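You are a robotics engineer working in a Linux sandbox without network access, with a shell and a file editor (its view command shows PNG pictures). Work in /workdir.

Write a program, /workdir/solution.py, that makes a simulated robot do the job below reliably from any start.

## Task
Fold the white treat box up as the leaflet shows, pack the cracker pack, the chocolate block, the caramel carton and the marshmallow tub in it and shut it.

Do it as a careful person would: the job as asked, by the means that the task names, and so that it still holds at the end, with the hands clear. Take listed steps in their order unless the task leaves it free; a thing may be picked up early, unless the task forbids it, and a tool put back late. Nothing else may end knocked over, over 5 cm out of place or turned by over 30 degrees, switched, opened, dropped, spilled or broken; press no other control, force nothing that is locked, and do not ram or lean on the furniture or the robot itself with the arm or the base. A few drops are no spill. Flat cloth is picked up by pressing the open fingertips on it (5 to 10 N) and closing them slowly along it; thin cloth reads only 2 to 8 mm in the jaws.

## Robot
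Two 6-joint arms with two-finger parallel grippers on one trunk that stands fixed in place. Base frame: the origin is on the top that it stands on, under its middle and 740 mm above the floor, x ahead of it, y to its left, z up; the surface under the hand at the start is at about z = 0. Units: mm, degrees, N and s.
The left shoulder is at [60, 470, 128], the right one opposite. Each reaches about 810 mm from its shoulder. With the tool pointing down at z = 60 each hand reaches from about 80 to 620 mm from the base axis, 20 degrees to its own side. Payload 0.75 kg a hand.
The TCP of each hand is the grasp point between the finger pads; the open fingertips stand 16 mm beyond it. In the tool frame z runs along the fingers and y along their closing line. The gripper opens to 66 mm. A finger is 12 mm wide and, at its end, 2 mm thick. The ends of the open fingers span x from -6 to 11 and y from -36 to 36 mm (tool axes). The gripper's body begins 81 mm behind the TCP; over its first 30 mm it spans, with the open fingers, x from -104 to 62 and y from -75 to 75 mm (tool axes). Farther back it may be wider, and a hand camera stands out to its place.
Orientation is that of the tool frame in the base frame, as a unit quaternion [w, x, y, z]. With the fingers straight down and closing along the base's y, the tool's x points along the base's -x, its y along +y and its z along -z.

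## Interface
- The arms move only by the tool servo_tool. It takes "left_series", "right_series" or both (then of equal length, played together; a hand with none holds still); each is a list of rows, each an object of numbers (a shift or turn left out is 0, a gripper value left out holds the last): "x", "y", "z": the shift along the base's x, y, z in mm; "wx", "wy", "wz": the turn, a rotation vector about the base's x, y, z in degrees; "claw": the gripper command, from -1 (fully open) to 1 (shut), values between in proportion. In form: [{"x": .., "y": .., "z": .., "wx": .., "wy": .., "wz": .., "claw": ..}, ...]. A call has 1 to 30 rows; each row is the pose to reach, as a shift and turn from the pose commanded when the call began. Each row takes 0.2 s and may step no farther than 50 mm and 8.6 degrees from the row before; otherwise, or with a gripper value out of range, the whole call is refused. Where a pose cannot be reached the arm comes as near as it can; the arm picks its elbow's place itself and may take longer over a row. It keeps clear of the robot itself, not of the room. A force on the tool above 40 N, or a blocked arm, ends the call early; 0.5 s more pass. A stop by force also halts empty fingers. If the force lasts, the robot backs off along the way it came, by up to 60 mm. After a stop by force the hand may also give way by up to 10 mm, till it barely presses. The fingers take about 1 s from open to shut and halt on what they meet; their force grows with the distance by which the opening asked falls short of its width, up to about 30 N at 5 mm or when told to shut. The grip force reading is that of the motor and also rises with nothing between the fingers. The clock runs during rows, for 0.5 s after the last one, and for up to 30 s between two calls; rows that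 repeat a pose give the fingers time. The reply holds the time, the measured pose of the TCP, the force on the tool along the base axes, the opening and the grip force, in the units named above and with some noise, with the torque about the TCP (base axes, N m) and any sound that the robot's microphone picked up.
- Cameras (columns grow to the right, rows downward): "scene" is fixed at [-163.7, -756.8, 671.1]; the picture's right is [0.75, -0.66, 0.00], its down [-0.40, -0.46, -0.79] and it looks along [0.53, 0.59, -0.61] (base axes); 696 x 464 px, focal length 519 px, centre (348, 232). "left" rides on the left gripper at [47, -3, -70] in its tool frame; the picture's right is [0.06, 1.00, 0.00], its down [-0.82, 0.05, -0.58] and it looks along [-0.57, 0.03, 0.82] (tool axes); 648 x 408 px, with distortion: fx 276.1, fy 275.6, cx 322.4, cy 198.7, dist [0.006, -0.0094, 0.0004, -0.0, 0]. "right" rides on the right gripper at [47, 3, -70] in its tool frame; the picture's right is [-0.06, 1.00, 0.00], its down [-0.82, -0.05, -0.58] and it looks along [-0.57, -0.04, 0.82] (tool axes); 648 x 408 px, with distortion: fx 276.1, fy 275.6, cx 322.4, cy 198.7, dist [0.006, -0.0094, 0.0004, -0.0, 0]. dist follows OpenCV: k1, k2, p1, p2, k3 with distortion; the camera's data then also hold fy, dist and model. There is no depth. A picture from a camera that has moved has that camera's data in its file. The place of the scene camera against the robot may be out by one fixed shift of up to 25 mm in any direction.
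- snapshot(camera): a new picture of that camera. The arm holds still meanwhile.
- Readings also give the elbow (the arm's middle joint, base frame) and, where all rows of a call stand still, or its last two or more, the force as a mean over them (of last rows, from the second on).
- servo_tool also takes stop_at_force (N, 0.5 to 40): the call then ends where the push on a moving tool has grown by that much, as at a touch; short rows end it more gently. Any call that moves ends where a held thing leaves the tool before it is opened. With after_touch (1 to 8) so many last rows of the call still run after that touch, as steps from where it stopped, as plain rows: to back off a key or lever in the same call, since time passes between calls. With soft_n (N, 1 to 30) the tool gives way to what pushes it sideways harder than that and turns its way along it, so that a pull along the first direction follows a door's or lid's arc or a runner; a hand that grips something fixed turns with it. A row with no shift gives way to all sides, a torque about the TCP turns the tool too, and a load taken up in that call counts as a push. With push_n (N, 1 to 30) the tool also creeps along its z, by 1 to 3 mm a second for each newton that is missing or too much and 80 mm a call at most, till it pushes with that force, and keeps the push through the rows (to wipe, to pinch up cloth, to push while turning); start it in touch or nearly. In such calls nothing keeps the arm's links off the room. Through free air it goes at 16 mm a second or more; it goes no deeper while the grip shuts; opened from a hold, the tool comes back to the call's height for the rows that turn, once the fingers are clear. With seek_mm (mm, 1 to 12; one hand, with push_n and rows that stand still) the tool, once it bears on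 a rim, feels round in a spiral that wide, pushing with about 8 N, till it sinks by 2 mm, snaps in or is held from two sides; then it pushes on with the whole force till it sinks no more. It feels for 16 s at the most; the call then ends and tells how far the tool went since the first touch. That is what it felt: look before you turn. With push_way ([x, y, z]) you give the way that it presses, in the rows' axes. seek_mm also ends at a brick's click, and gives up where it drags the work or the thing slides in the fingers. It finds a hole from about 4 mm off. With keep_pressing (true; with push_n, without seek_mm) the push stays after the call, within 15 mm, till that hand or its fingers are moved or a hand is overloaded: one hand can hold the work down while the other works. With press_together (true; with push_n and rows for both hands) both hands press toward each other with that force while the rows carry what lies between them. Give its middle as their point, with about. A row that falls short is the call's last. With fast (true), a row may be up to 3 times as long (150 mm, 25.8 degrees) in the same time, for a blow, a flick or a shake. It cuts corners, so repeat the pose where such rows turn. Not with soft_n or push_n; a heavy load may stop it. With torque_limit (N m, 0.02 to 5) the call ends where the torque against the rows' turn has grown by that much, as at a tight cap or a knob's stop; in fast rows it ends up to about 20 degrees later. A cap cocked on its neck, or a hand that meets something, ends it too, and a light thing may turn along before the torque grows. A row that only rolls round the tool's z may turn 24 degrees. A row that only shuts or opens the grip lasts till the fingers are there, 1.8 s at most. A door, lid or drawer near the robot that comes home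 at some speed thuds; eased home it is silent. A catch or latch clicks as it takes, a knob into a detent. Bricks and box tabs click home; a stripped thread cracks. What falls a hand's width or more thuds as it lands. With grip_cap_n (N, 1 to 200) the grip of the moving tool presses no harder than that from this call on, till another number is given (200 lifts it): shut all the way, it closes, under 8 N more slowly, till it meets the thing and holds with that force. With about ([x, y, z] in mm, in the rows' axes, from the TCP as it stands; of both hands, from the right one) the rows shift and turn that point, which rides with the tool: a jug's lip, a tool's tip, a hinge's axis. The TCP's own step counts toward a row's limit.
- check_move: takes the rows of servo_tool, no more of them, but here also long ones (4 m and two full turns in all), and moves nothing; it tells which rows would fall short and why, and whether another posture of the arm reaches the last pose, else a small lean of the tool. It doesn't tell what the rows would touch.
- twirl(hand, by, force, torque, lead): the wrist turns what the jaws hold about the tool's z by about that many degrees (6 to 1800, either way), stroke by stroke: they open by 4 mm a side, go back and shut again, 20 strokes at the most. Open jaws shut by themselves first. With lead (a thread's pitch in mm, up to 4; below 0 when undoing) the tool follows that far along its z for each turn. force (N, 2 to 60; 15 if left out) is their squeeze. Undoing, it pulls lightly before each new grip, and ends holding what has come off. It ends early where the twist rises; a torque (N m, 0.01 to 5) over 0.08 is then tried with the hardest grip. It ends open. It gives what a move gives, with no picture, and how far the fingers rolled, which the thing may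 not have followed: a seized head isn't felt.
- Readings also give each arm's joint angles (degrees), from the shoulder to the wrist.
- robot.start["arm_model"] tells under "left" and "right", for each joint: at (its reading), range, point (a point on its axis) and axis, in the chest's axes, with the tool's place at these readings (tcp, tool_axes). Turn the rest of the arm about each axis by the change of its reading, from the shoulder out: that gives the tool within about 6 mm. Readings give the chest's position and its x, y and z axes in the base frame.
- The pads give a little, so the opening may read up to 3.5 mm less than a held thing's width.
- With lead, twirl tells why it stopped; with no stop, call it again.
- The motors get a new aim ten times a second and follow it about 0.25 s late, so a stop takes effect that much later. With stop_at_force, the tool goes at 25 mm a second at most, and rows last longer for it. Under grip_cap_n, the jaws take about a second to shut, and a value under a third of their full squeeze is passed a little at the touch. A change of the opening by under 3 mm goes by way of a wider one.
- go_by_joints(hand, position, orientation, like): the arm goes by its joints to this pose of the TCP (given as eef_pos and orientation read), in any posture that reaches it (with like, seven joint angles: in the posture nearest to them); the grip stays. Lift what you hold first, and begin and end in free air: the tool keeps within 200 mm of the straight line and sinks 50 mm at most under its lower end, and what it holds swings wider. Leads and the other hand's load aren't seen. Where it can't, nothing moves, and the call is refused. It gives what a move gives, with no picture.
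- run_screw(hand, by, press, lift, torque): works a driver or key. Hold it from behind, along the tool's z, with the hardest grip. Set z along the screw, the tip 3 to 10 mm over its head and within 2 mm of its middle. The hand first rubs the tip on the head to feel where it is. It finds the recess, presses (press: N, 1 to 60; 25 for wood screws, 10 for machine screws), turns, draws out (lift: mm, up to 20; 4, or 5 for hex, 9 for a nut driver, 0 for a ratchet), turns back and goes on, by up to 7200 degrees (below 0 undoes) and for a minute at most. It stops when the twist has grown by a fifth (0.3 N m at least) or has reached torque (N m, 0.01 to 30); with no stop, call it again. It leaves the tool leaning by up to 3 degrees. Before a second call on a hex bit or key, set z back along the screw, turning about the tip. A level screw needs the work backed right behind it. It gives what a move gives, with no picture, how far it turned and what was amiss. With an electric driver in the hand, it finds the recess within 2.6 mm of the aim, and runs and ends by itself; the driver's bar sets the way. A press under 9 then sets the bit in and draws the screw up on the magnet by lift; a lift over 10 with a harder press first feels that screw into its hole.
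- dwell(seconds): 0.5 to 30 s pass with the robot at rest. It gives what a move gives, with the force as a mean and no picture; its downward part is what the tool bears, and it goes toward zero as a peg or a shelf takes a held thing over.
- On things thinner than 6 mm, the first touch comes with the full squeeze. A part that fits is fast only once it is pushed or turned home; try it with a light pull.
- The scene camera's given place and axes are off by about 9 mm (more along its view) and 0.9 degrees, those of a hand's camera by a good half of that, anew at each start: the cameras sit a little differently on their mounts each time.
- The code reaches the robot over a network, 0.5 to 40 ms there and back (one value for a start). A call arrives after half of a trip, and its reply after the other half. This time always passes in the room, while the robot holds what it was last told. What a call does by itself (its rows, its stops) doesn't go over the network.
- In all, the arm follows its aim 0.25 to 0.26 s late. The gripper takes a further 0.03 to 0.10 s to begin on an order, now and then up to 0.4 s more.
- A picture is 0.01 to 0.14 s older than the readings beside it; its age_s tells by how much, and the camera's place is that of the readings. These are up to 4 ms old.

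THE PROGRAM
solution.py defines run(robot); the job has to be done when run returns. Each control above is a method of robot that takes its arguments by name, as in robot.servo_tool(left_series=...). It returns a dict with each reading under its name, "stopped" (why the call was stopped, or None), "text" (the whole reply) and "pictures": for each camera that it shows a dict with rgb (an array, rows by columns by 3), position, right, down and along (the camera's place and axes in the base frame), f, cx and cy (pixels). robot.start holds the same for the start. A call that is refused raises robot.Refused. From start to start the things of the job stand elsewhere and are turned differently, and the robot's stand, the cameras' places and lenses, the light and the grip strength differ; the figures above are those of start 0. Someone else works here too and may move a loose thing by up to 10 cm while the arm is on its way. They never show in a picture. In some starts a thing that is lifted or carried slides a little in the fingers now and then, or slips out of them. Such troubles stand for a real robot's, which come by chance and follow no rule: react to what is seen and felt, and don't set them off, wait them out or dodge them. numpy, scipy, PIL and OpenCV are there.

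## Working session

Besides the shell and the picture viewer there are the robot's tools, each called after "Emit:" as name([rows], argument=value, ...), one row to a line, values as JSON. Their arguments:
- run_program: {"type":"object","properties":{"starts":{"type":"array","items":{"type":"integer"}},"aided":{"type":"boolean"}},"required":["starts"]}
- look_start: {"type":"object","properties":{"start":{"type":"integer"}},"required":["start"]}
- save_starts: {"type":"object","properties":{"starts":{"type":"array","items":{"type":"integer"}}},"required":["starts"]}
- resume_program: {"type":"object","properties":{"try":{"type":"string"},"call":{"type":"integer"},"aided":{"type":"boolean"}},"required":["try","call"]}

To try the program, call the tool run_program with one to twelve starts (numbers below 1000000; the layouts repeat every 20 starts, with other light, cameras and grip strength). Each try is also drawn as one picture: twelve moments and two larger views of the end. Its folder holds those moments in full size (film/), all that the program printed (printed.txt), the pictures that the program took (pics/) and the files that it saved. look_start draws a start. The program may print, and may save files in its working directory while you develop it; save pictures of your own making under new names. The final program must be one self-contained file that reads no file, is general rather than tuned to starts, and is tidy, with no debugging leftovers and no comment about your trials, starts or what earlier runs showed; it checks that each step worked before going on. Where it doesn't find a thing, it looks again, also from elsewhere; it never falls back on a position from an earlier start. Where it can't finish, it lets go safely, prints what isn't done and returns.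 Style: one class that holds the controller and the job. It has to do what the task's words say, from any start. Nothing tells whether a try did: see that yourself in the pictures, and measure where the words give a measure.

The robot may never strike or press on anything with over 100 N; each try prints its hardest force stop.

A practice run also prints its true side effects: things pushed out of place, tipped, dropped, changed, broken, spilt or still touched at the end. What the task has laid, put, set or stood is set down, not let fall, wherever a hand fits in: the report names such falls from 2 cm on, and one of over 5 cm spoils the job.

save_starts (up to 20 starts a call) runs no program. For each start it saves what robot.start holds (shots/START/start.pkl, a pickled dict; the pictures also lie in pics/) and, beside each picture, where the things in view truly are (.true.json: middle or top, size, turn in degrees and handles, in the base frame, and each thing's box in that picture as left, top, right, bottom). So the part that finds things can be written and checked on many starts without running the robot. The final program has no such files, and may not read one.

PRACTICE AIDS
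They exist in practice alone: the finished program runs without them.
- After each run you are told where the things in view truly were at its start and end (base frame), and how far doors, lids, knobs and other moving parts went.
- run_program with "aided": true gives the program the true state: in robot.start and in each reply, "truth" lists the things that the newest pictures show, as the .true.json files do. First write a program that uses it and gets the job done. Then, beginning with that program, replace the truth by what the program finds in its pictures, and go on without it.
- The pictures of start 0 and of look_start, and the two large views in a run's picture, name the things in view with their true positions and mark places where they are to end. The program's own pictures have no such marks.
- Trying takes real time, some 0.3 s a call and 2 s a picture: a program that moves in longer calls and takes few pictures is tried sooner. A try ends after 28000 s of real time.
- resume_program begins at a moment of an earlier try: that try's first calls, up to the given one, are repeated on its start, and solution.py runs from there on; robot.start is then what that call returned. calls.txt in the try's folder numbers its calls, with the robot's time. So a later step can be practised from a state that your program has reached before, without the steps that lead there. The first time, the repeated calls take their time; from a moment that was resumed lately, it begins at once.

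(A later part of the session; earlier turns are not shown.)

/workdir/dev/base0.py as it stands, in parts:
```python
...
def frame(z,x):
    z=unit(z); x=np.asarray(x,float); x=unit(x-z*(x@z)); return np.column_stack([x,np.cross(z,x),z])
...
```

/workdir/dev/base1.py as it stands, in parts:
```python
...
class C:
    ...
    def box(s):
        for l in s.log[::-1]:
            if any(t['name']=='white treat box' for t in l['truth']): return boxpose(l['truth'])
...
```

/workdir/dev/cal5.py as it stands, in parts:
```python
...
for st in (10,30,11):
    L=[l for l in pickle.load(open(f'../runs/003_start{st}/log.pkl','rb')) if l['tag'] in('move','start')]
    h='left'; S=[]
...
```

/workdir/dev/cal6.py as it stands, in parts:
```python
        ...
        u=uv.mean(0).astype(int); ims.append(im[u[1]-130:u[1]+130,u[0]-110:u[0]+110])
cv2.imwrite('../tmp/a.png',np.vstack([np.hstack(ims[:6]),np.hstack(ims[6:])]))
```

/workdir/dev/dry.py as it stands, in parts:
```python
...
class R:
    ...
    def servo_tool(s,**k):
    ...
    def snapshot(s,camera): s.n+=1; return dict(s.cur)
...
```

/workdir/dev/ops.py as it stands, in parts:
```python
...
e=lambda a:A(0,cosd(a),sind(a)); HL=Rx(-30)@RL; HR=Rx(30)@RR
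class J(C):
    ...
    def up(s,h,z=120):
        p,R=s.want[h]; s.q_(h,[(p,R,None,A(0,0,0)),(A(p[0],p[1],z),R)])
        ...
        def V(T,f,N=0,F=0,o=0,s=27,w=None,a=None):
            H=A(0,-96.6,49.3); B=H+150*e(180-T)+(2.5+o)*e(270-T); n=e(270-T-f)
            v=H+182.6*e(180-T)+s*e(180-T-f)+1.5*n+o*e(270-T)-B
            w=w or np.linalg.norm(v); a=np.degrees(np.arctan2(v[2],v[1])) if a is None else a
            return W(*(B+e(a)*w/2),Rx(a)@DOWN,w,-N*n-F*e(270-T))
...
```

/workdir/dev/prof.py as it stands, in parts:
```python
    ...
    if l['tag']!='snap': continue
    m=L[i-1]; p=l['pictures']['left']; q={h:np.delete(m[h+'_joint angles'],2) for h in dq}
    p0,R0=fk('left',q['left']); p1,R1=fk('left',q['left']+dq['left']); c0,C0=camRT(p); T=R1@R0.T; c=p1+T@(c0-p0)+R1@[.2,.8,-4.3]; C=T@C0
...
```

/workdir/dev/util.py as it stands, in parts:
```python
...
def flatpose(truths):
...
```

View /workdir/tmp/a.png

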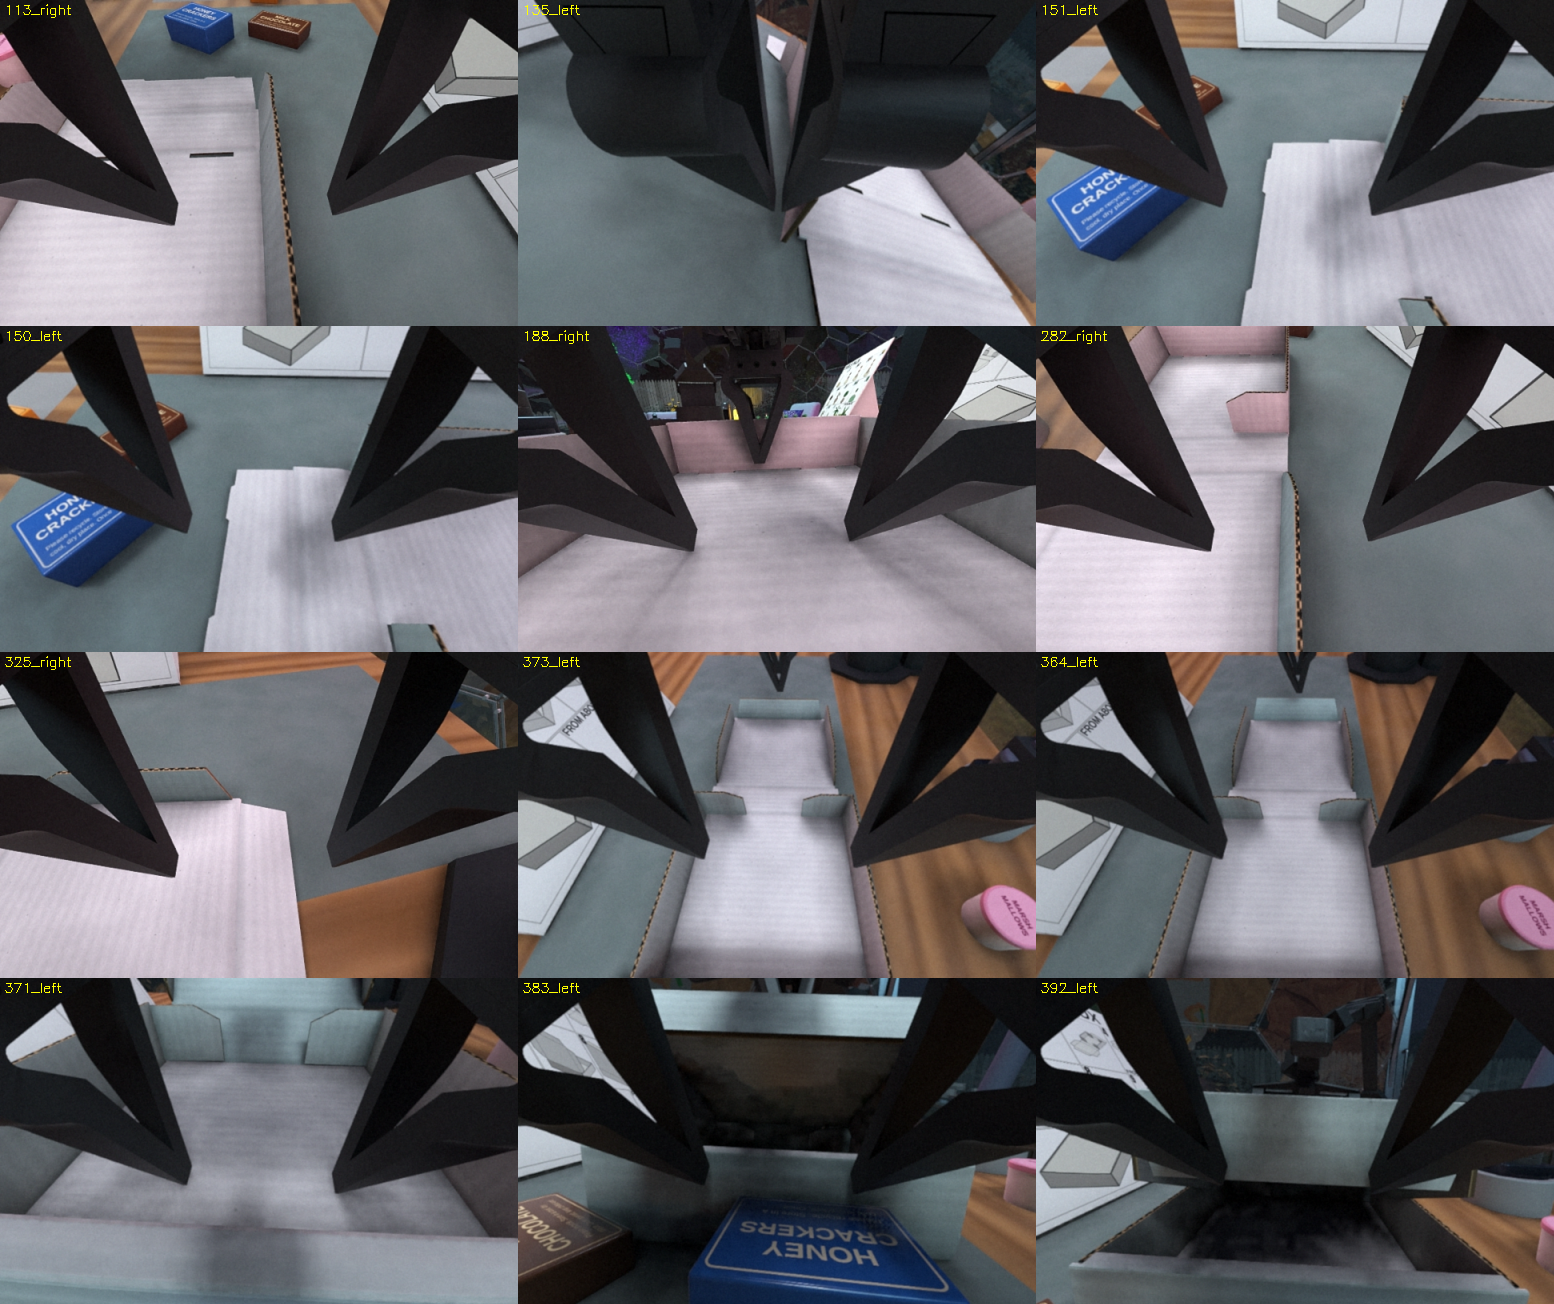

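```bash
mkdir -p /workdir/src && cd /workdir/src && cat ../dev/geo.py && cat > a_head.py <<'E'
"""Folds the white treat box, packs the four treats in it and shuts it.

Units are mm, degrees and N. A hand's pose is that of the point between its fingertips.
The box frame lies under the middle of the box's floor, y toward the front wall, z up.
"""
from itertools import product
from types import SimpleNamespace

import cv2
import numpy as np
from scipy.optimize import least_squares
from scipy.spatial.transform import Rotation


def vec(*values):
    return np.array(values, float)


def sin(angle):
    return np.sin(np.radians(angle))


def cos(angle):
    return np.cos(np.radians(angle))


def atan2(y, x):
    return np.degrees(np.arctan2(y, x))


def norm(v):
    return np.linalg.norm(v, axis=-1)


def wrap(angle, period=360):
    return (angle + period / 2) % period - period / 2


def rot(x=0., y=0., z=0.):
    """Matrix of a rotation vector."""
    return cv2.Rodrigues(np.radians(vec(x, y, z)))[0]


def rotvec(matrix):
    return np.degrees(Rotation.from_matrix(matrix).as_rotvec())


def ray(angle):
    """Direction in the box's y-z plane: 0 is to the front, 90 is up."""
    return vec(0, cos(angle), sin(angle))


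def placed(pose, points):
    """Points of a thing that stands at (x, y, yaw), in the base frame."""
    return np.asarray(points, float) @ rot(z=pose[2]).T + (pose[0], pose[1], 0)


def mirrored(half):
    return half + [(-x, y) for x, y in half[::-1]]


# The arms. Their soft joints give way by SAG and COMPLIANCE (degrees per N m) and FRICTION.
LEFT, RIGHT = HANDS = "left", "right"
SIDE = {LEFT: -1, RIGHT: 1}
SHOULDER = {LEFT: vec(60, 470, 128), RIGHT: vec(60, -470, 128)}
UPPER_ARM, FOREARM, HAND, FINGERTIP = vec(59.55, 0, 300), 300, 199.75, 16
JOINT_LOW, JOINT_HIGH = vec(-172, -101, 14, -172, -102, -172), vec(172, 67, 175, 172, 123, 172)
SAG = vec(0, -.145, -.12, -.5, -.25, 0)
FRICTION = vec(.05, .75, .38, .14, .28, .25)
COMPLIANCE = vec(.43, .24, .22, .6, .3, 2)
OPEN = 66
UP, NO_FORCE = vec(0, 0, 1), vec(0, 0, 0)
DOWN = np.diag([-1., 1, -1])
ACROSS = {hand: rot(z=90 * SIDE[hand]) @ DOWN for hand in HANDS}
FINGER = np.array([(-2, 32, 17), (12, 32, 17), (12, 37, 17), (-17, 32, -45), (21, 60, -45)])
GRIPPER = np.array([*product((-6, 11), (-36, 36), (0,)), *product((-15, 20), (-58, 58), (-60,)),
                    *product((-30, 30), (-75, 0, 75), (-95, -130)),
                    *product((-110, 70), (-25, 25), (-85, -140)),
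                    *product((-35, 35), (-35, 35), (-215,))], float)

# The card: for each panel its parent, a point of its crease, the way out from it, its outline.
CARD = 3
PANELS = {
    "floor": (None, None, None, mirrored([(91.5, -96.6), (91.5, 96.5)])),
    "front wall": ("floor", (0, 96.5), (0, 1), mirrored([(92.5, 96.5), (92.5, 144.4)])),
    "wall top": ("front wall", (0, 144.4), (0, 1), mirrored([(88.4, 144.4), (88.4, 151.3)])),
    "inner wall": ("wall top", (0, 151.3), (0, 1), mirrored(
        [(88.4, 151.3), (85.7, 197.3), (67.5, 197.3), (65.3, 200.2), (34.7, 200.2),
         (32.5, 197.3)])),
    "back wall": ("floor", (0, -96.6), (0, -1), mirrored([(91.4, -144.4), (91.4, -96.6)])),
    "lid": ("back wall", (0, -144.4), (0, -1), mirrored([(87.6, -327), (87.6, -144.4)])),
    "flap": ("lid", (0, -327), (0, -1), mirrored([(71, -368.2), (82.9, -327)])),
}
HANDED_PANELS = {
    "side": ("floor", (91.5, 0), (1, 0), [(91.5, -94), (139.3, -94), (139.3, 94), (91.5, 94)]),
    "front ear": ("{} side", (91.5, 93.3), (0, 1),
                  [(94.4, 94), (137.3, 94), (137.2, 133), (127.4, 153), (94.4, 153)]),
    "back ear": ("{} side", (91.5, -93.3), (0, -1),
                 [(94.4, -148.5), (127.6, -148.5), (137.3, -128.5), (137.3, -94), (94.4, -94)]),
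    "wing": ("lid", (87.6, -235), (1, 0),
             [(87.6, -321.5), (127, -305.7), (127, -194), (119, -178.5), (111, -166.5),
              (102, -156.5), (94, -152), (87.6, -151)]),
}
FLANK = {"far": 1, "near": -1}
PANELS.update({
    f"{flank} {name}": (parent.format(flank), (s * at[0], at[1]), (s * out[0], out[1]),
                        [(s * x, y) for x, y in outline[::s]])
    for flank, s in FLANK.items() for name, (parent, at, out, outline) in HANDED_PANELS.items()})
SLOTS = [(s * x, 89.75) for s in (1, -1) for x in (38, 46, 54, 62)]
WALL, LID = 47.9, 182.6
E
cat > b_arm.py <<'E'


class TreatBoxJob:
    """Drives the two arms and does the job."""

    def __init__(self, robot):
        self.robot = robot
        self.reading = robot.start
        self.heard = ""
        self.offsets = {hand: np.zeros(12) for hand in HANDS}
        self.mount, self.command, self.goal, self.drift = {}, {}, {}, {}
        for hand in HANDS:
            picture = robot.start["pictures"][hand]
            tip, axes = self.forward(hand, self.joints(hand))[:2]
            lens = np.column_stack([picture[key] for key in ("right", "down", "along")])
            self.mount[hand] = (picture["position"] - tip) @ axes, rot(*rotvec(axes.T @ lens))
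            self.rebase(hand)
        self.rim, self.card_map = self.sample_card()
        self.angles = dict.fromkeys(PANELS, 0.)
        self.box = None
        self.sightings, self.blank_poses = [], []
        self.treats, self.packed = {}, []

    # ------------------------------------------------------------------ arm model

    @staticmethod
    def forward(hand, q):
        """Fingertip point, tool axes, and each joint's place and axis."""
        s = SIDE[hand]
        upper = rot(z=s * q[0]) @ rot(y=q[1])
        fore = upper @ rot(y=q[2])
        bent = fore @ rot(z=s * q[3]) @ rot(y=q[4])
        tool = bent @ rot(z=s * q[5])
        elbow = SHOULDER[hand] + upper @ UPPER_ARM
        wrist = elbow + FOREARM * fore[:, 2]
        places = np.array([SHOULDER[hand], SHOULDER[hand], elbow, wrist, wrist, wrist])
        axes = np.array([s * UP, upper[:, 1], upper[:, 1], s * fore[:, 2], bent[:, 1],
                         s * tool[:, 2]])
        return wrist + (HAND + FINGERTIP) * tool[:, 2], tool, places, axes

    @staticmethod
    def inverse(hand, tip, tool):
        """Joint angles of a pose; NaN beyond the arm's length."""
        wrist = tip - (HAND + FINGERTIP) * tool[:, 2] - SHOULDER[hand]
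        upper, crook = norm(UPPER_ARM), atan2(UPPER_ARM[0], UPPER_ARM[2])
        bend = (wrist @ wrist - upper ** 2 - FOREARM ** 2) / (2 * upper * FOREARM)
        if abs(bend) > 1:
            return np.full(6, np.nan)
        bend = np.degrees(np.arccos(bend))
        swing = atan2(wrist[1], wrist[0])
        lift = (atan2(norm(wrist[:2]), wrist[2])
                - atan2(FOREARM * sin(bend), upper + FOREARM * cos(bend)))
        m = (rot(z=swing) @ rot(y=lift + bend)).T @ tool
        s = SIDE[hand]
        return vec(s * swing, lift - crook, bend + crook, s * atan2(m[1, 2], m[0, 2]),
                   atan2(norm(m[:2, 2]), m[2, 2]), s * atan2(m[2, 1], -m[2, 0]))

    def reachable(self, hand, tip, tool, margin=0):
        q = self.inverse(hand, tip, tool)
        return bool(np.all((q > JOINT_LOW + margin) & (q < JOINT_HIGH - margin)))

    def give(self, hand, q, force=NO_FORCE):
        """How far the joints give way under the arm's weight and a push of the fingertips."""
        tip, tool, places, axes = self.forward(hand, q)
        weight = np.zeros(6)
        for joints, mass, centre in ((2, .8, places[1:3].mean(0)), (4, .74, places[2:4].mean(0)),
                                     (5, .9, places[3] + 80 * tool[:, 2])):
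            weight[:joints] -= 9.81e-3 * mass * np.cross(axes, centre - places)[:joints, 2]
        return SAG * weight + COMPLIANCE * (np.cross(axes, tip - places) @ force) / 1000

    def joints(self, hand):
        tool = Rotation.from_quat(np.roll(self.reading[hand + "_orientation"], -1)).as_matrix()
        return self.inverse(hand, self.reading[hand + "_eef_pos"] + FINGERTIP * tool[:, 2], tool)

    def pose(self, hand):
        return self.forward(hand, self.joints(hand) + self.offsets[hand][:6])[:2]

    def opening(self, hand):
        return float(self.reading[hand + "_grip_width"])

    @staticmethod
    def room(tip, tool):
        """Gap between the hand and the trunk behind it or the leaflet stand ahead of it."""
        x, y, z = (GRIPPER @ tool.T + tip).T
        trunk = np.hypot(x + .3 * z, y) - 45
        leaflet = np.maximum(430 + .7 * z - x, y - 150)
        return min(trunk.min(), leaflet.min())

    # ------------------------------------------------------------------ motion

    def rebase(self, hand):
        """Takes up the motion from where the hand has come to rest."""
        q = self.joints(hand)
        self.command[hand] = self.forward(hand, q + self.give(hand, q))[:2]
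        self.goal[hand] = (*self.pose(hand), self.opening(hand), NO_FORCE)
        self.drift[hand] = np.zeros(6)

    def trim(self, hand):
        """Makes the next moves up for what the hand, in free air, now misses its goal by."""
        tip, tool = self.pose(hand)
        place, axes = self.command[hand]
        self.command[hand] = place + tip - self.goal[hand][0], axes @ self.goal[hand][1].T @ tool

    def interpolate(self, ways, step, turn, jaw):
        """Cuts the hands' waypoints (tip, axes, opening, force; None keeps) into equal rows."""
        paths = {hand: [self.goal[hand]] for hand in ways}
        for i in range(max(map(len, ways.values()))):
            legs, rows = {}, 1
            for hand, way in ways.items():
                old = paths[hand][-1]
                new = [o if n is None else n
                       for o, n in zip(old, (*way[min(i, len(way) - 1)], None, None, None))]
                leg = new[0] - old[0], rotvec(new[1] @ old[1].T), new[2] - old[2], new[3] - old[3]
                rows = max(rows, norm(leg[0]) / step, norm(leg[1]) / turn, abs(leg[2]) / jaw,
                           norm(leg[3]) / 6)
                legs[hand] = old, leg
            for hand, (old, leg) in legs.items():
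                paths[hand] += [(old[0] + f * leg[0], rot(*(f * leg[1])) @ old[1],
                                 old[2] + f * leg[2], old[3] + f * leg[3])
                                for f in np.linspace(0, 1, int(np.ceil(rows)) + 1)[1:]]
        return paths

    def commands(self, hand, path, settle):
        """Poses to command so that the soft arm follows a path and pushes as it says."""
        last, out = self.inverse(hand, *path[0][:2]), []
        for i, (tip, tool, _, force) in enumerate(path[1:], 2):
            q = self.inverse(hand, tip, tool)
            if not self.reachable(hand, tip, tool, -3):
                raise InterruptedError(f"the {hand} hand cannot reach {tip.round()}")
            self.drift[hand] = np.clip(self.drift[hand] + (q - last) / .15, -1, 1)
            if settle and i == len(path):
                self.drift[hand] = np.zeros(6)
            last = q
            aim = q - self.offsets[hand][:6] + self.give(hand, q, force)
            out.append(self.forward(hand, aim + FRICTION * self.drift[hand])[:2])
        return out

    def row(self, hand, tip, tool, opening):
        place, axes = self.command[hand]
        shift = tip - place - FINGERTIP * (tool[:, 2] - axes[:, 2])
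        values = *shift, *rotvec(tool @ axes.T), np.clip(1 - 2 * opening / OPEN, -1, 1)
        return dict(zip(("x", "y", "z", "wx", "wy", "wz", "claw"), map(float, values)))

    def move_both(self, ways, step=35, turn=6.5, jaw=14, settle=1, slippery=False, **options):
        """Moves hands through their waypoints. A stop raises InterruptedError, but for the
        card leaving the jaws in a slippery move."""
        paths = {hand: path + path[-1:] * settle
                 for hand, path in self.interpolate(ways, step, turn, jaw).items()}
        poses = {hand: self.commands(hand, paths[hand], settle) for hand in ways}
        done, total = 0, max(map(len, poses.values()))
        while done < total:
            end = min(done + 30, total)
            series = {hand + "_series": [self.row(hand, *poses[hand][i], paths[hand][i + 1][2])
                                         for i in range(done, end)] for hand in ways}
            self.reading = self.robot.servo_tool(**series, **options)
            self.heard += str(self.reading.get("heard") or "")
            stop = self.reading["stopped"]
            for hand in ways:
                self.command[hand], self.goal[hand] = poses[hand][end - 1], paths[hand][end]
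                if stop:
                    self.rebase(hand)
            if stop and not (slippery and "left the tool" in stop):
                raise InterruptedError(stop)
            rows_run = [int(word) for word in (stop or "").split() if word.isdigit()]
            done = done + max(rows_run[0], 1) if rows_run else end

    def move(self, hand, *waypoints, **options):
        self.move_both({hand: waypoints}, **options)

    def travel(self, hand, tip, tool, opening=OPEN, force=NO_FORCE, over=110):
        """Goes up to a safe height, across, and down to a pose."""
        here, axes = self.goal[hand][:2]
        start, end = (vec(p[0], p[1], max(p[2], over)) for p in (here, tip))
        way = [(start, None, None, NO_FORCE), (end, tool, opening), (tip, tool, opening, force)]
        q0, q1 = self.inverse(hand, start, axes), self.inverse(hand, end, tool)
        if abs(q1[5] - q0[5]) > 100:
            way.insert(1, ((start + end) / 2, self.forward(hand, (q0 + q1) / 2)[1]))
        self.move(hand, *way)

    def stand_by(self, hand):
        """Takes a hand out of the other one's way and view."""
        tip = vec(250, -330 * SIDE[hand], 220)
        if norm(self.goal[hand][0] - tip) > 5:
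            self.travel(hand, tip, ACROSS[hand])

    def at(self, x, y, z, tool=None, opening=None, force=None):
        """Waypoint from a pose and a force in the box frame."""
        turn = rot(z=self.box[2])
        return (placed(self.box, (x, y, z)), None if tool is None else turn @ tool, opening,
                None if force is None else turn @ vec(*force))
E
cat > c_see.py <<'E'

    # ------------------------------------------------------------------ pictures

    def camera(self, hand, q, offsets):
        """Place and axes of a hand's camera, given the errors of the joints and of its mount."""
        tip, tool = self.forward(hand, q + offsets[:6])[:2]
        place, axes = self.mount[hand]
        return tip + tool @ (place + offsets[6:9]), tool @ axes @ rot(*offsets[9:])

    def look(self, hand):
        """Takes a picture with a hand's camera."""
        return self.view(hand, self.robot.snapshot(camera=hand)["pictures"][hand])

    def view(self, hand, picture):
        colour = cv2.GaussianBlur(np.asarray(picture["rgb"], np.float32), (0, 0), .6)
        view = SimpleNamespace(hand=hand, q=self.joints(hand), lens=picture, colour=colour,
                               grey=colour.min(2) + 15)
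        self.aim_view(view)
        return view

    def aim_view(self, view):
        """Gives a view its camera pose, and marks the pixels that the fingers leave free."""
        offsets = self.offsets[view.hand]
        view.place, view.axes = self.camera(view.hand, view.q, offsets)
        tip, tool = self.forward(view.hand, view.q + offsets[:6])[:2]
        free = np.zeros(view.grey.shape, np.uint8)
        free[1:-1, 1:-1] = 1
        for s in (1, -1):
            corners = self.project(view, (FINGER * (1, s, 1) - FINGERTIP * UP) @ tool.T + tip)
            cv2.fillConvexPoly(free, cv2.convexHull(corners.astype(np.int32)), 0)
        view.free = cv2.erode(free, np.ones((9, 9), np.uint8)).astype(np.float32)

    @staticmethod
    def project(view, points, camera=None):
        place, axes = camera or (view.place, view.axes)
        lens, local = view.lens, (points - place) @ axes
        flat = local[..., :2] / np.maximum(local[..., 2:], 5)
        r2 = np.minimum((flat ** 2).sum(-1, keepdims=True), 3)
        k1, k2 = lens.get("dist", (0, 0))[:2]
        focal = lens["f"], lens.get("fy", lens["f"])
        return flat * (1 + r2 * (k1 + r2 * k2)) * focal + (lens["cx"], lens["cy"])

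    @staticmethod
    def pick(image, pixels):
        """Image values at an array of pixel positions; zero outside the image."""
        grid = np.clip(pixels, -9, 9999).astype(np.float32).reshape(len(pixels), -1, 2)
        values = cv2.remap(image, grid, None, cv2.INTER_LINEAR)
        return values.reshape(pixels.shape[:-1] + image.shape[2:])

    # ------------------------------------------------------------------ model of the card

    @staticmethod
    def sample_card():
        """Points along all edges of the flat card, and a map of its panels (2 px a mm)."""
        card_map, rows = np.full((1600, 1600), -1, np.int32), []
        for k, panel in enumerate(PANELS.values()):
            outline = np.array(panel[3])
            cv2.fillPoly(card_map, [np.rint(2 * outline + 800).astype(np.int32)], k)
            for a, b in zip(outline, np.roll(outline, -1, 0)):
                count, along = int(norm(b - a) / 7), (b - a) / norm(b - a)
                rows += [(k, *(a + (b - a) * (i + .5) / count), *along, 0) for i in range(count)]
        rows = np.array(rows + [(0, x, y, 1, 0, 1) for x, y in SLOTS])
        point, along = (np.pad(rows[:, i:i + 2], ((0, 0), (0, 1))) for i in (1, 3))
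        out = np.cross(along, UP)
        beyond = np.rint(2 * (point + 1.2 * out) + 800).astype(int)
        rim = SimpleNamespace(panel=rows[:, 0].astype(int), point=point, along=along, out=out,
                              slot=rows[:, 5] > 0, beyond=card_map[beyond[:, 1], beyond[:, 0]])
        return rim, card_map

    @staticmethod
    def panel_frames(box, angles):
        """Turn and shift that take each panel's middle plane from the flat card to the base."""
        frames = {}
        for name, (parent, crease, out, _) in PANELS.items():
            if parent is None:
                frames[name] = rot(z=box[2]), vec(box[0], box[1], CARD / 2)
            else:
                turn, shift = frames[parent]
                fold, pivot = rot(out[1] * angles[name], -out[0] * angles[name]), vec(*crease, 0)
                frames[name] = turn @ fold, shift + turn @ (pivot - fold @ pivot)
        return [np.array(part) for part in zip(*frames.values())]

    def first_panel(self, eye, points, turns, shifts):
        """Which panel the line of sight through each point meets first; -1 for none."""
        first, nearest = np.full(len(points), -1), np.full(len(points), np.inf)
        for k, (turn, shift) in enumerate(zip(turns, shifts)):
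            origin, sight = (eye - shift) @ turn, (points - eye) @ turn
            for face in (-CARD / 2, CARD / 2):
                t = (face - origin[2]) / (sight[:, 2] + 1e-9)
                x, y = np.clip(2 * (origin + t[:, None] * sight) + 800.5, 0, 1599).astype(int).T[:2]
                hit = (self.card_map[y, x] == k) & (t > 0) & (t < nearest)
                first[hit], nearest[hit] = k, t[hit]
        return first

    def card_edges(self, view, box, angles):
        """Edges that show in a view: steps from bright, level card to dimmer ground, and the
        dark lines of slots and of cut edges."""
        rim, (turns, shifts) = self.rim, self.panel_frames(box, angles)
        eye = np.einsum("kji,kj->ki", turns, view.place - shifts)
        face = np.sign(eye[:, 2])
        light = np.append(np.maximum(face * turns[:, 2, 2], 0), 0)
        sight = eye[rim.panel] - rim.point
        sight /= norm(sight)[:, None]
        cut = rim.beyond < 0
        line = rim.slot | cut & (light[rim.panel] < .6) & ((sight * rim.out).sum(1) > .4)
        flatness = (turns[rim.panel, :, 2] * turns[rim.beyond, :, 2]).sum(1).clip(-.3, 1)
        inset = np.where(cut, 0, np.sqrt((1 - flatness) / (1 + flatness)))
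        depth = np.where(line & ~rim.slot, 0, CARD / 2 * face[rim.panel])
        edges = SimpleNamespace(panel=rim.panel, line=line,
                                point=rim.point + depth[:, None] * (UP - inset[:, None] * rim.out),
                                along=rim.along * face[rim.panel, None])
        inside, outside = (
            self.first_panel(view.place, self.folded(edges, turns, shifts, d * rim.out),
                             turns, shifts) for d in (-2, 2.2))
        step = (light[rim.panel] - light[outside] > .5) & (abs(sight[:, 2]) > .25)
        shown = np.where(line, (inside == rim.panel) | (inside < 0), step & (inside == rim.panel))
        return SimpleNamespace(**{key: value[shown] for key, value in vars(edges).items()})

    @staticmethod
    def folded(edges, turns, shifts, offset=0):
        return (np.einsum("nij,nj->ni", turns[edges.panel], edges.point + offset)
                + shifts[edges.panel])

    def edge_pixels(self, view, edges, box, angles, camera=None):
        """Where edges lie in a view: their middles, 1 mm along them, and the pixels in 1 mm."""
        frames = self.panel_frames(box, angles)
        points = self.folded(edges, *frames)
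        middle = self.project(view, points, camera)
        along = self.project(view, self.folded(edges, *frames, edges.along), camera) - middle
        return middle, along, view.lens["f"] / np.maximum((points - view.place) @ view.axes[:, 2], 30)

    def edge_strength(self, view, line, middle, along, scale, blur=1.):
        """How well the picture shows each edge at these places (log contrast)."""
        across = along[:, ::-1] * (-1, 1) / (norm(along)[:, None] + 1e-9)
        width = np.where(line, np.maximum(2.2 * scale + 1, blur), blur)[:, None] * across
        inner, centre, outer = (
            np.log(sum(self.pick(view.grey, middle + side * width + d * along)
                       for d in (-2.5, 0, 2.5)) + 1) for side in (-1, 0, 1))
        strength = np.where(line, np.minimum(inner, outer) - centre, inner - outer)
        return strength * self.pick(view.free, middle)

    def fit_edges(self, view, line, pixels, spread, reaches):
        """Finds the change x that lays the edges pixels(x) onto those in the picture."""
        x, found, weight = np.zeros(len(spread)), np.zeros(len(line), bool), None
        for reach in reaches:
            middle, along, scale = pixels(x)
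            across = along[:, ::-1] * (-1, 1) / (norm(along)[:, None] + 1e-9)
            offsets = np.linspace(-reach, reach, 41)
            strength = self.edge_strength(view, line, middle + offsets[:, None, None] * across,
                                          along, scale)
            best = (strength * (1 - .15 * (offsets[:, None] / reach) ** 2)).argmax(0)
            found = (strength.max(0) > .1) & (best > 0) & (best < 40)
            if found.sum() < 12:
                return None
            target = middle + offsets[best, None] * across

            def misfit(change):
                return np.append(((pixels(change)[0] - target) * across).sum(1)[found],
                                 change / spread)

            fit = least_squares(misfit, x, loss="cauchy", f_scale=reach / 4, max_nfev=8)
            x, weight = fit.x, fit.jac.T @ fit.jac / found.sum()
            found[found] = abs(fit.fun[:found.sum()]) < 1 + .4 * scale[found]
        shown = self.pick(view.free, pixels(x)[0]) > .5
        return SimpleNamespace(x=x, weight=weight, found=found, shown=shown,
                               share=found.sum() / max(shown.sum(), 1))

    # ------------------------------------------------------------------ calibration

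    def survey(self, hand, shift=0):
        """Pictures of a hand's half of the table from high up."""
        views = []
        for x, y, yaw, lean in ((200, 330, 80, 12), (300, 200, 85, 12), (190, 130, 95, 12),
                                (200, 200, 0, 12)):
            tool = rot(z=yaw * SIDE[hand]) @ rot(y=lean) @ DOWN
            self.travel(hand, vec(x + shift, -(y + shift) * SIDE[hand], 220), tool)
            views.append(self.look(hand))
        self.stand_by(hand)
        return views

    def spot_blank(self, views):
        """Rough pose of the flat card: its shape laid over a plan of the table's brightness."""
        cell, half = 5, 60
        grid = np.stack(np.meshgrid(np.arange(-300, 800, cell), np.arange(-1000, 700, cell), 0,
                                    indexing="ij"), -1)[:, :, 0]
        total, count = np.zeros((2, *grid.shape[:2]), np.float32)
        for view in views:
            pixels = self.project(view, grid)
            weight = self.pick(view.free, pixels) * (view.place[2] / norm(grid - view.place)) ** 4
            white = np.percentile(view.grey, 97)
            total += weight * np.clip(self.pick(view.grey, pixels) / white * 8 - 5.6, -1, 1)
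            count += weight
        plan = total / (count + .01)
        best = -np.inf, None
        for yaw in range(-180, 180, 3):
            square = np.stack(np.mgrid[-half:half + 1, -half:half + 1, :1], -1)[:, :, 0] * cell
            x, y = np.clip(2 * (square @ rot(z=yaw) - (0, 84, 0)) + 800, 0, 1599).astype(int).T[:2]
            shape = (self.card_map[y, x] >= 0).T.astype(np.float32)
            shape = np.pad(shape, 10)
            score = cv2.matchTemplate(plan, shape - cv2.GaussianBlur(shape, (0, 0), 6), cv2.TM_CCORR)
            i, j = np.unravel_index(score.argmax(), score.shape)
            if score[i, j] > best[0]:
                middle = grid[i + half + 10, j + half + 10] + rot(z=yaw) @ vec(0, 84, 0)
                best = score[i, j], vec(middle[0], middle[1], yaw)
        return best[1]

    def sight_blank(self, view, doubt):
        """Pose of a view's camera against the flat card, sought within doubt degrees."""
        edges = self.card_edges(view, self.box, self.angles)
        points = self.folded(edges, *self.panel_frames(self.box, self.angles))
        _, along, scale = self.edge_pixels(view, edges, self.box, self.angles)
        span = np.arange(-doubt, doubt + .1)
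        tries = [view.axes @ rot(*turn) for turn in product(span, span, span[::2])]
        middles = np.array([self.project(view, points, (view.place, axes)) for axes in tries])
        score = self.edge_strength(view, edges.line, middles, along, scale, 5).clip(0, .35).sum(1)
        axes = tries[score.argmax()]

        def camera(x):
            return view.place + x[:3], axes @ rot(*x[3:])

        fit = self.fit_edges(
            view, edges.line, lambda x: self.edge_pixels(view, edges, self.box, self.angles, camera(x)),
            vec(30, 30, 30, 10, 10, 10), (12, 8, 5, 3, 2))
        if fit is None or fit.share < .7 or fit.found.sum() < 45:
            return None
        place, axes = camera(fit.x)
        turn = rot(z=self.box[2])
        return SimpleNamespace(hand=view.hand, q=view.q, place=(place - placed(self.box, NO_FORCE)) @ turn,
                               axes=turn.T @ axes, weight=np.linalg.cholesky(fit.weight).T,
                               blank=len(self.blank_poses) - 1)

    def adjust(self, sightings):
        """Fits the errors of joints and camera mounts, and the card's poses, to all sightings."""
        spread = np.tile(np.repeat((6, 14, 2), (6, 3, 3)), 2)

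        def misfit(x):
            offsets, poses, rows = dict(zip(HANDS, x[:24].reshape(2, 12))), x[24:].reshape(-1, 3), []
            for s in sightings:
                place, axes = self.camera(s.hand, s.q, offsets[s.hand])
                turn = rot(z=poses[s.blank][2])
                shift = (place - placed(poses[s.blank], s.place)) @ turn
                rows.append(s.weight @ np.append(shift, rotvec(s.axes.T @ turn.T @ axes)))
            return np.append(rows, x[:24] / spread)

        start = np.concatenate([self.offsets[hand] for hand in HANDS] + self.blank_poses)
        fit = least_squares(misfit, start, loss="soft_l1", f_scale=.3, max_nfev=40)
        self.offsets = dict(zip(HANDS, fit.x[:24].reshape(2, 12)))
        self.blank_poses = list(fit.x[24:].reshape(-1, 3))
        self.box = self.blank_poses[-1].copy()
        return norm(fit.fun[:-24].reshape(-1, 6))

    def viewpoints(self, hand, count):
        """Poses, as unlike each other as can be, from which a hand's camera sees the card."""
        poses = []
        for yaw, pitch, roll, distance, y in product(range(-40, 171, 15), (-15, 0, 15, 30),
                                                     (-28, 0, 28), (200, 290), (-70, 20, 110)):
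            tool = rot(z=yaw * SIDE[hand]) @ rot(roll, pitch) @ DOWN
            sight = tool @ vec(-.3, 0, .95)
            tip = placed(self.box, (0, y, 0)) - distance * sight - tool @ self.mount[hand][0]
            wrist = tip - HAND * tool[:, 2]
            if (sight[2] < -.7 and tip[2] > 85 and self.reachable(hand, tip, tool, 10)
                    and 130 < min(tip[0], wrist[0]) and self.room(tip, tool) > 50
                    and norm((wrist - SHOULDER[hand])[:2]) > 170):
                poses.append((yaw, tip, tool))
        traits = np.array([np.append(tool * (1, 1, 2.5), tip / 200) for _, tip, tool in poses])
        chosen = [0]
        while len(chosen) < min(count, len(poses)):
            chosen.append(norm(traits[:, None] - traits[chosen]).min(1).argmax())
        return [poses[i][1:] for i in sorted(chosen)[:len(poses)]]

    def calibrate(self, count, doubt):
        """Calibrates both arms and cameras on the flat card, and finds the card exactly."""
        views = []
        for hand in HANDS:
            for tip, tool in self.viewpoints(hand, count):
                self.travel(hand, tip, tool, over=0)
                views.append(self.look(hand))
            self.stand_by(hand)
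        return self.calibrate_on(views, doubt)

    def calibrate_on(self, views, doubt):
        self.blank_poses.append(self.box)
        for span in (doubt, 2):
            seen = [s for s in (self.sight_blank(view, span) for view in views) if s]
            if not seen:
                return False
            errors = self.adjust(self.sightings + seen)[-len(seen):]
            seen = [s for s, error in zip(seen, errors) if error < 1.5]
            for view in views:
                self.aim_view(view)
        self.sightings += seen
        self.adjust(self.sightings)
        for hand in HANDS:
            self.goal[hand] = (*self.pose(hand), *self.goal[hand][2:])
        return all(sum(s.hand == hand for s in seen) >= 4 for hand in HANDS)
E
cat > t1.py <<'E'
import pickle,sys,time
sys.path.insert(0,'../dev')
from util import flatpose
exec(''.join(open(f).read() for f in ('a_head.py','b_arm.py','c_see.py')))
ims=[]
for st in (10,30,11):
    L=pickle.load(open(f'../runs/003_start{st}/log.pkl','rb')); t,Rb=flatpose(sum([l['truth'] for l in L],[]))
    J=TreatBoxJob(SimpleNamespace(start=L[0])); V=[]
    for i,l in enumerate(L):
        if l['tag']=='snap': J.reading=L[i-1]; (h,p),=l['pictures'].items(); V.append(J.view(h,p))
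    t0=time.time(); J.box=J.spot_blank(V[::7]); print(J.box,t,rotvec(Rb)[2],time.time()-t0)
    print(J.calibrate_on(V[::3],8),len(J.sightings),len(V[::3]),J.box,time.time()-t0); print(J.adjust(J.sightings)); print(J.offsets)
    for v in V[3:40:27]:
        J.aim_view(v); im=(v.colour*(.6+.4*v.free[...,None])+60*(1-v.free[...,None])).astype('u1'); e=J.card_edges(v,J.box,J.angles)
        for u,l in zip(J.edge_pixels(v,e,J.box,J.angles)[0],e.line): cv2.circle(im,tuple(map(int,u.round())),1,(255,0,0) if l else (0,255,0),-1)
        ims.append(im[::-1,::-1,::-1])
cv2.imwrite('../tmp/a.png',cv2.resize(np.vstack([np.hstack(ims[:3]),np.hstack(ims[3:])]),None,fx=.8,fy=.8,interpolation=cv2.INTER_AREA))
E
python3 t1.py
```

```text
# rough hand model for offline clearance checks (tip frame)
import numpy as np
def boxpts(x0,x1,y0,y1,z0,z1,s=14):
    g=np.stack(np.meshgrid(*[np.linspace(a,b,int(abs(b-a)/s)+2) for a,b in ((x0,x1),(y0,y1),(z0,z1))],indexing='ij'),-1); m=np.ones(g.shape[:3],bool); m[1:-1,1:-1,1:-1]=0; return g[m]
BODY=np.vstack([boxpts(-32,32,-75,75,-115,-90),boxpts(32,62,-22,22,-125,-80),boxpts(-110,-32,-25,25,-160,-100),boxpts(-32,32,-35,35,-235,-115)])
def fingers(w):
    return np.array([[sx*(6+21*b/62),sy*(w/2+t*(2+20*b/62)),-b] for b in (0,10,20,30,45,62) for sx in (-1,0,1) for sy in (-1,1) for t in (0,1)])
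[234.4  -61.12  -3.  ] [231.19 -57.82   0.  ] -0.5380027751603321 0.7472579479217529
True 16 18 [229.97 -56.25  -0.49] 13.114152669906616
[0.29 0.14 0.21 0.28 0.42 0.27 0.13 0.32 0.24 0.22 0.26 0.25 0.26 0.21 0.18 0.12]
{'left': array([-0.55, -0.26,  0.41,  0.76,  0.62,  0.81,  0.71, -0.6 , -4.98, -0.03,  0.04, -0.06]), 'right': array([-0.5 , -0.53,  0.49,  1.74, -0.39, -3.79, -3.44, -2.52, -1.54,  0.1 ,  0.13, -0.09])}
[239.4  -71.12  -3.  ] [231.19 -57.82   0.  ] -0.5380027751603321 0.7210919857025146
True 18 18 [229.53 -57.34  -0.52] 16.194754123687744
[1.01 0.46 0.24 0.35 0.44 0.17 0.27 0.15 0.18 0.29 0.29 0.31 0.22 0.19 0.46 0.42 0.18 0.23]
{'left': array([-0.47, -0.01,  0.11,  0.85,  0.69,  1.27,  4.79, -3.72, -0.17,  0.42, -0.39, -0.37]), 'right': array([-0.52, -0.61,  0.75,  1.78, -0.5 , -3.63,  4.71, -0.28,  3.41, -0.02,  0.19, -0.08])}
[297.46 -67.84 -12.  ] [293.78 -83.2    0.  ] -12.973648066959447 0.5342204570770264
True 18 18 [295.96 -87.5  -13.84] 13.060585498809814
[0.16 0.22 0.18 0.16 0.16 0.24 0.19 0.17 0.48 0.35 0.51 0.17 0.51 0.92 0.43 0.37 0.29 0.5 ]
{'left': array([-0.34,  0.01,  0.6 ,  2.54, -2.95,  0.48, -0.01,  0.11, -6.35, -0.19,  0.38,  0.17]), 'right': array([-0.62, -0.23,  0.35, -0.65,  0.71,  1.71, -2.72,  2.04, -1.21,  0.45, -0.48, -0.14])}
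```

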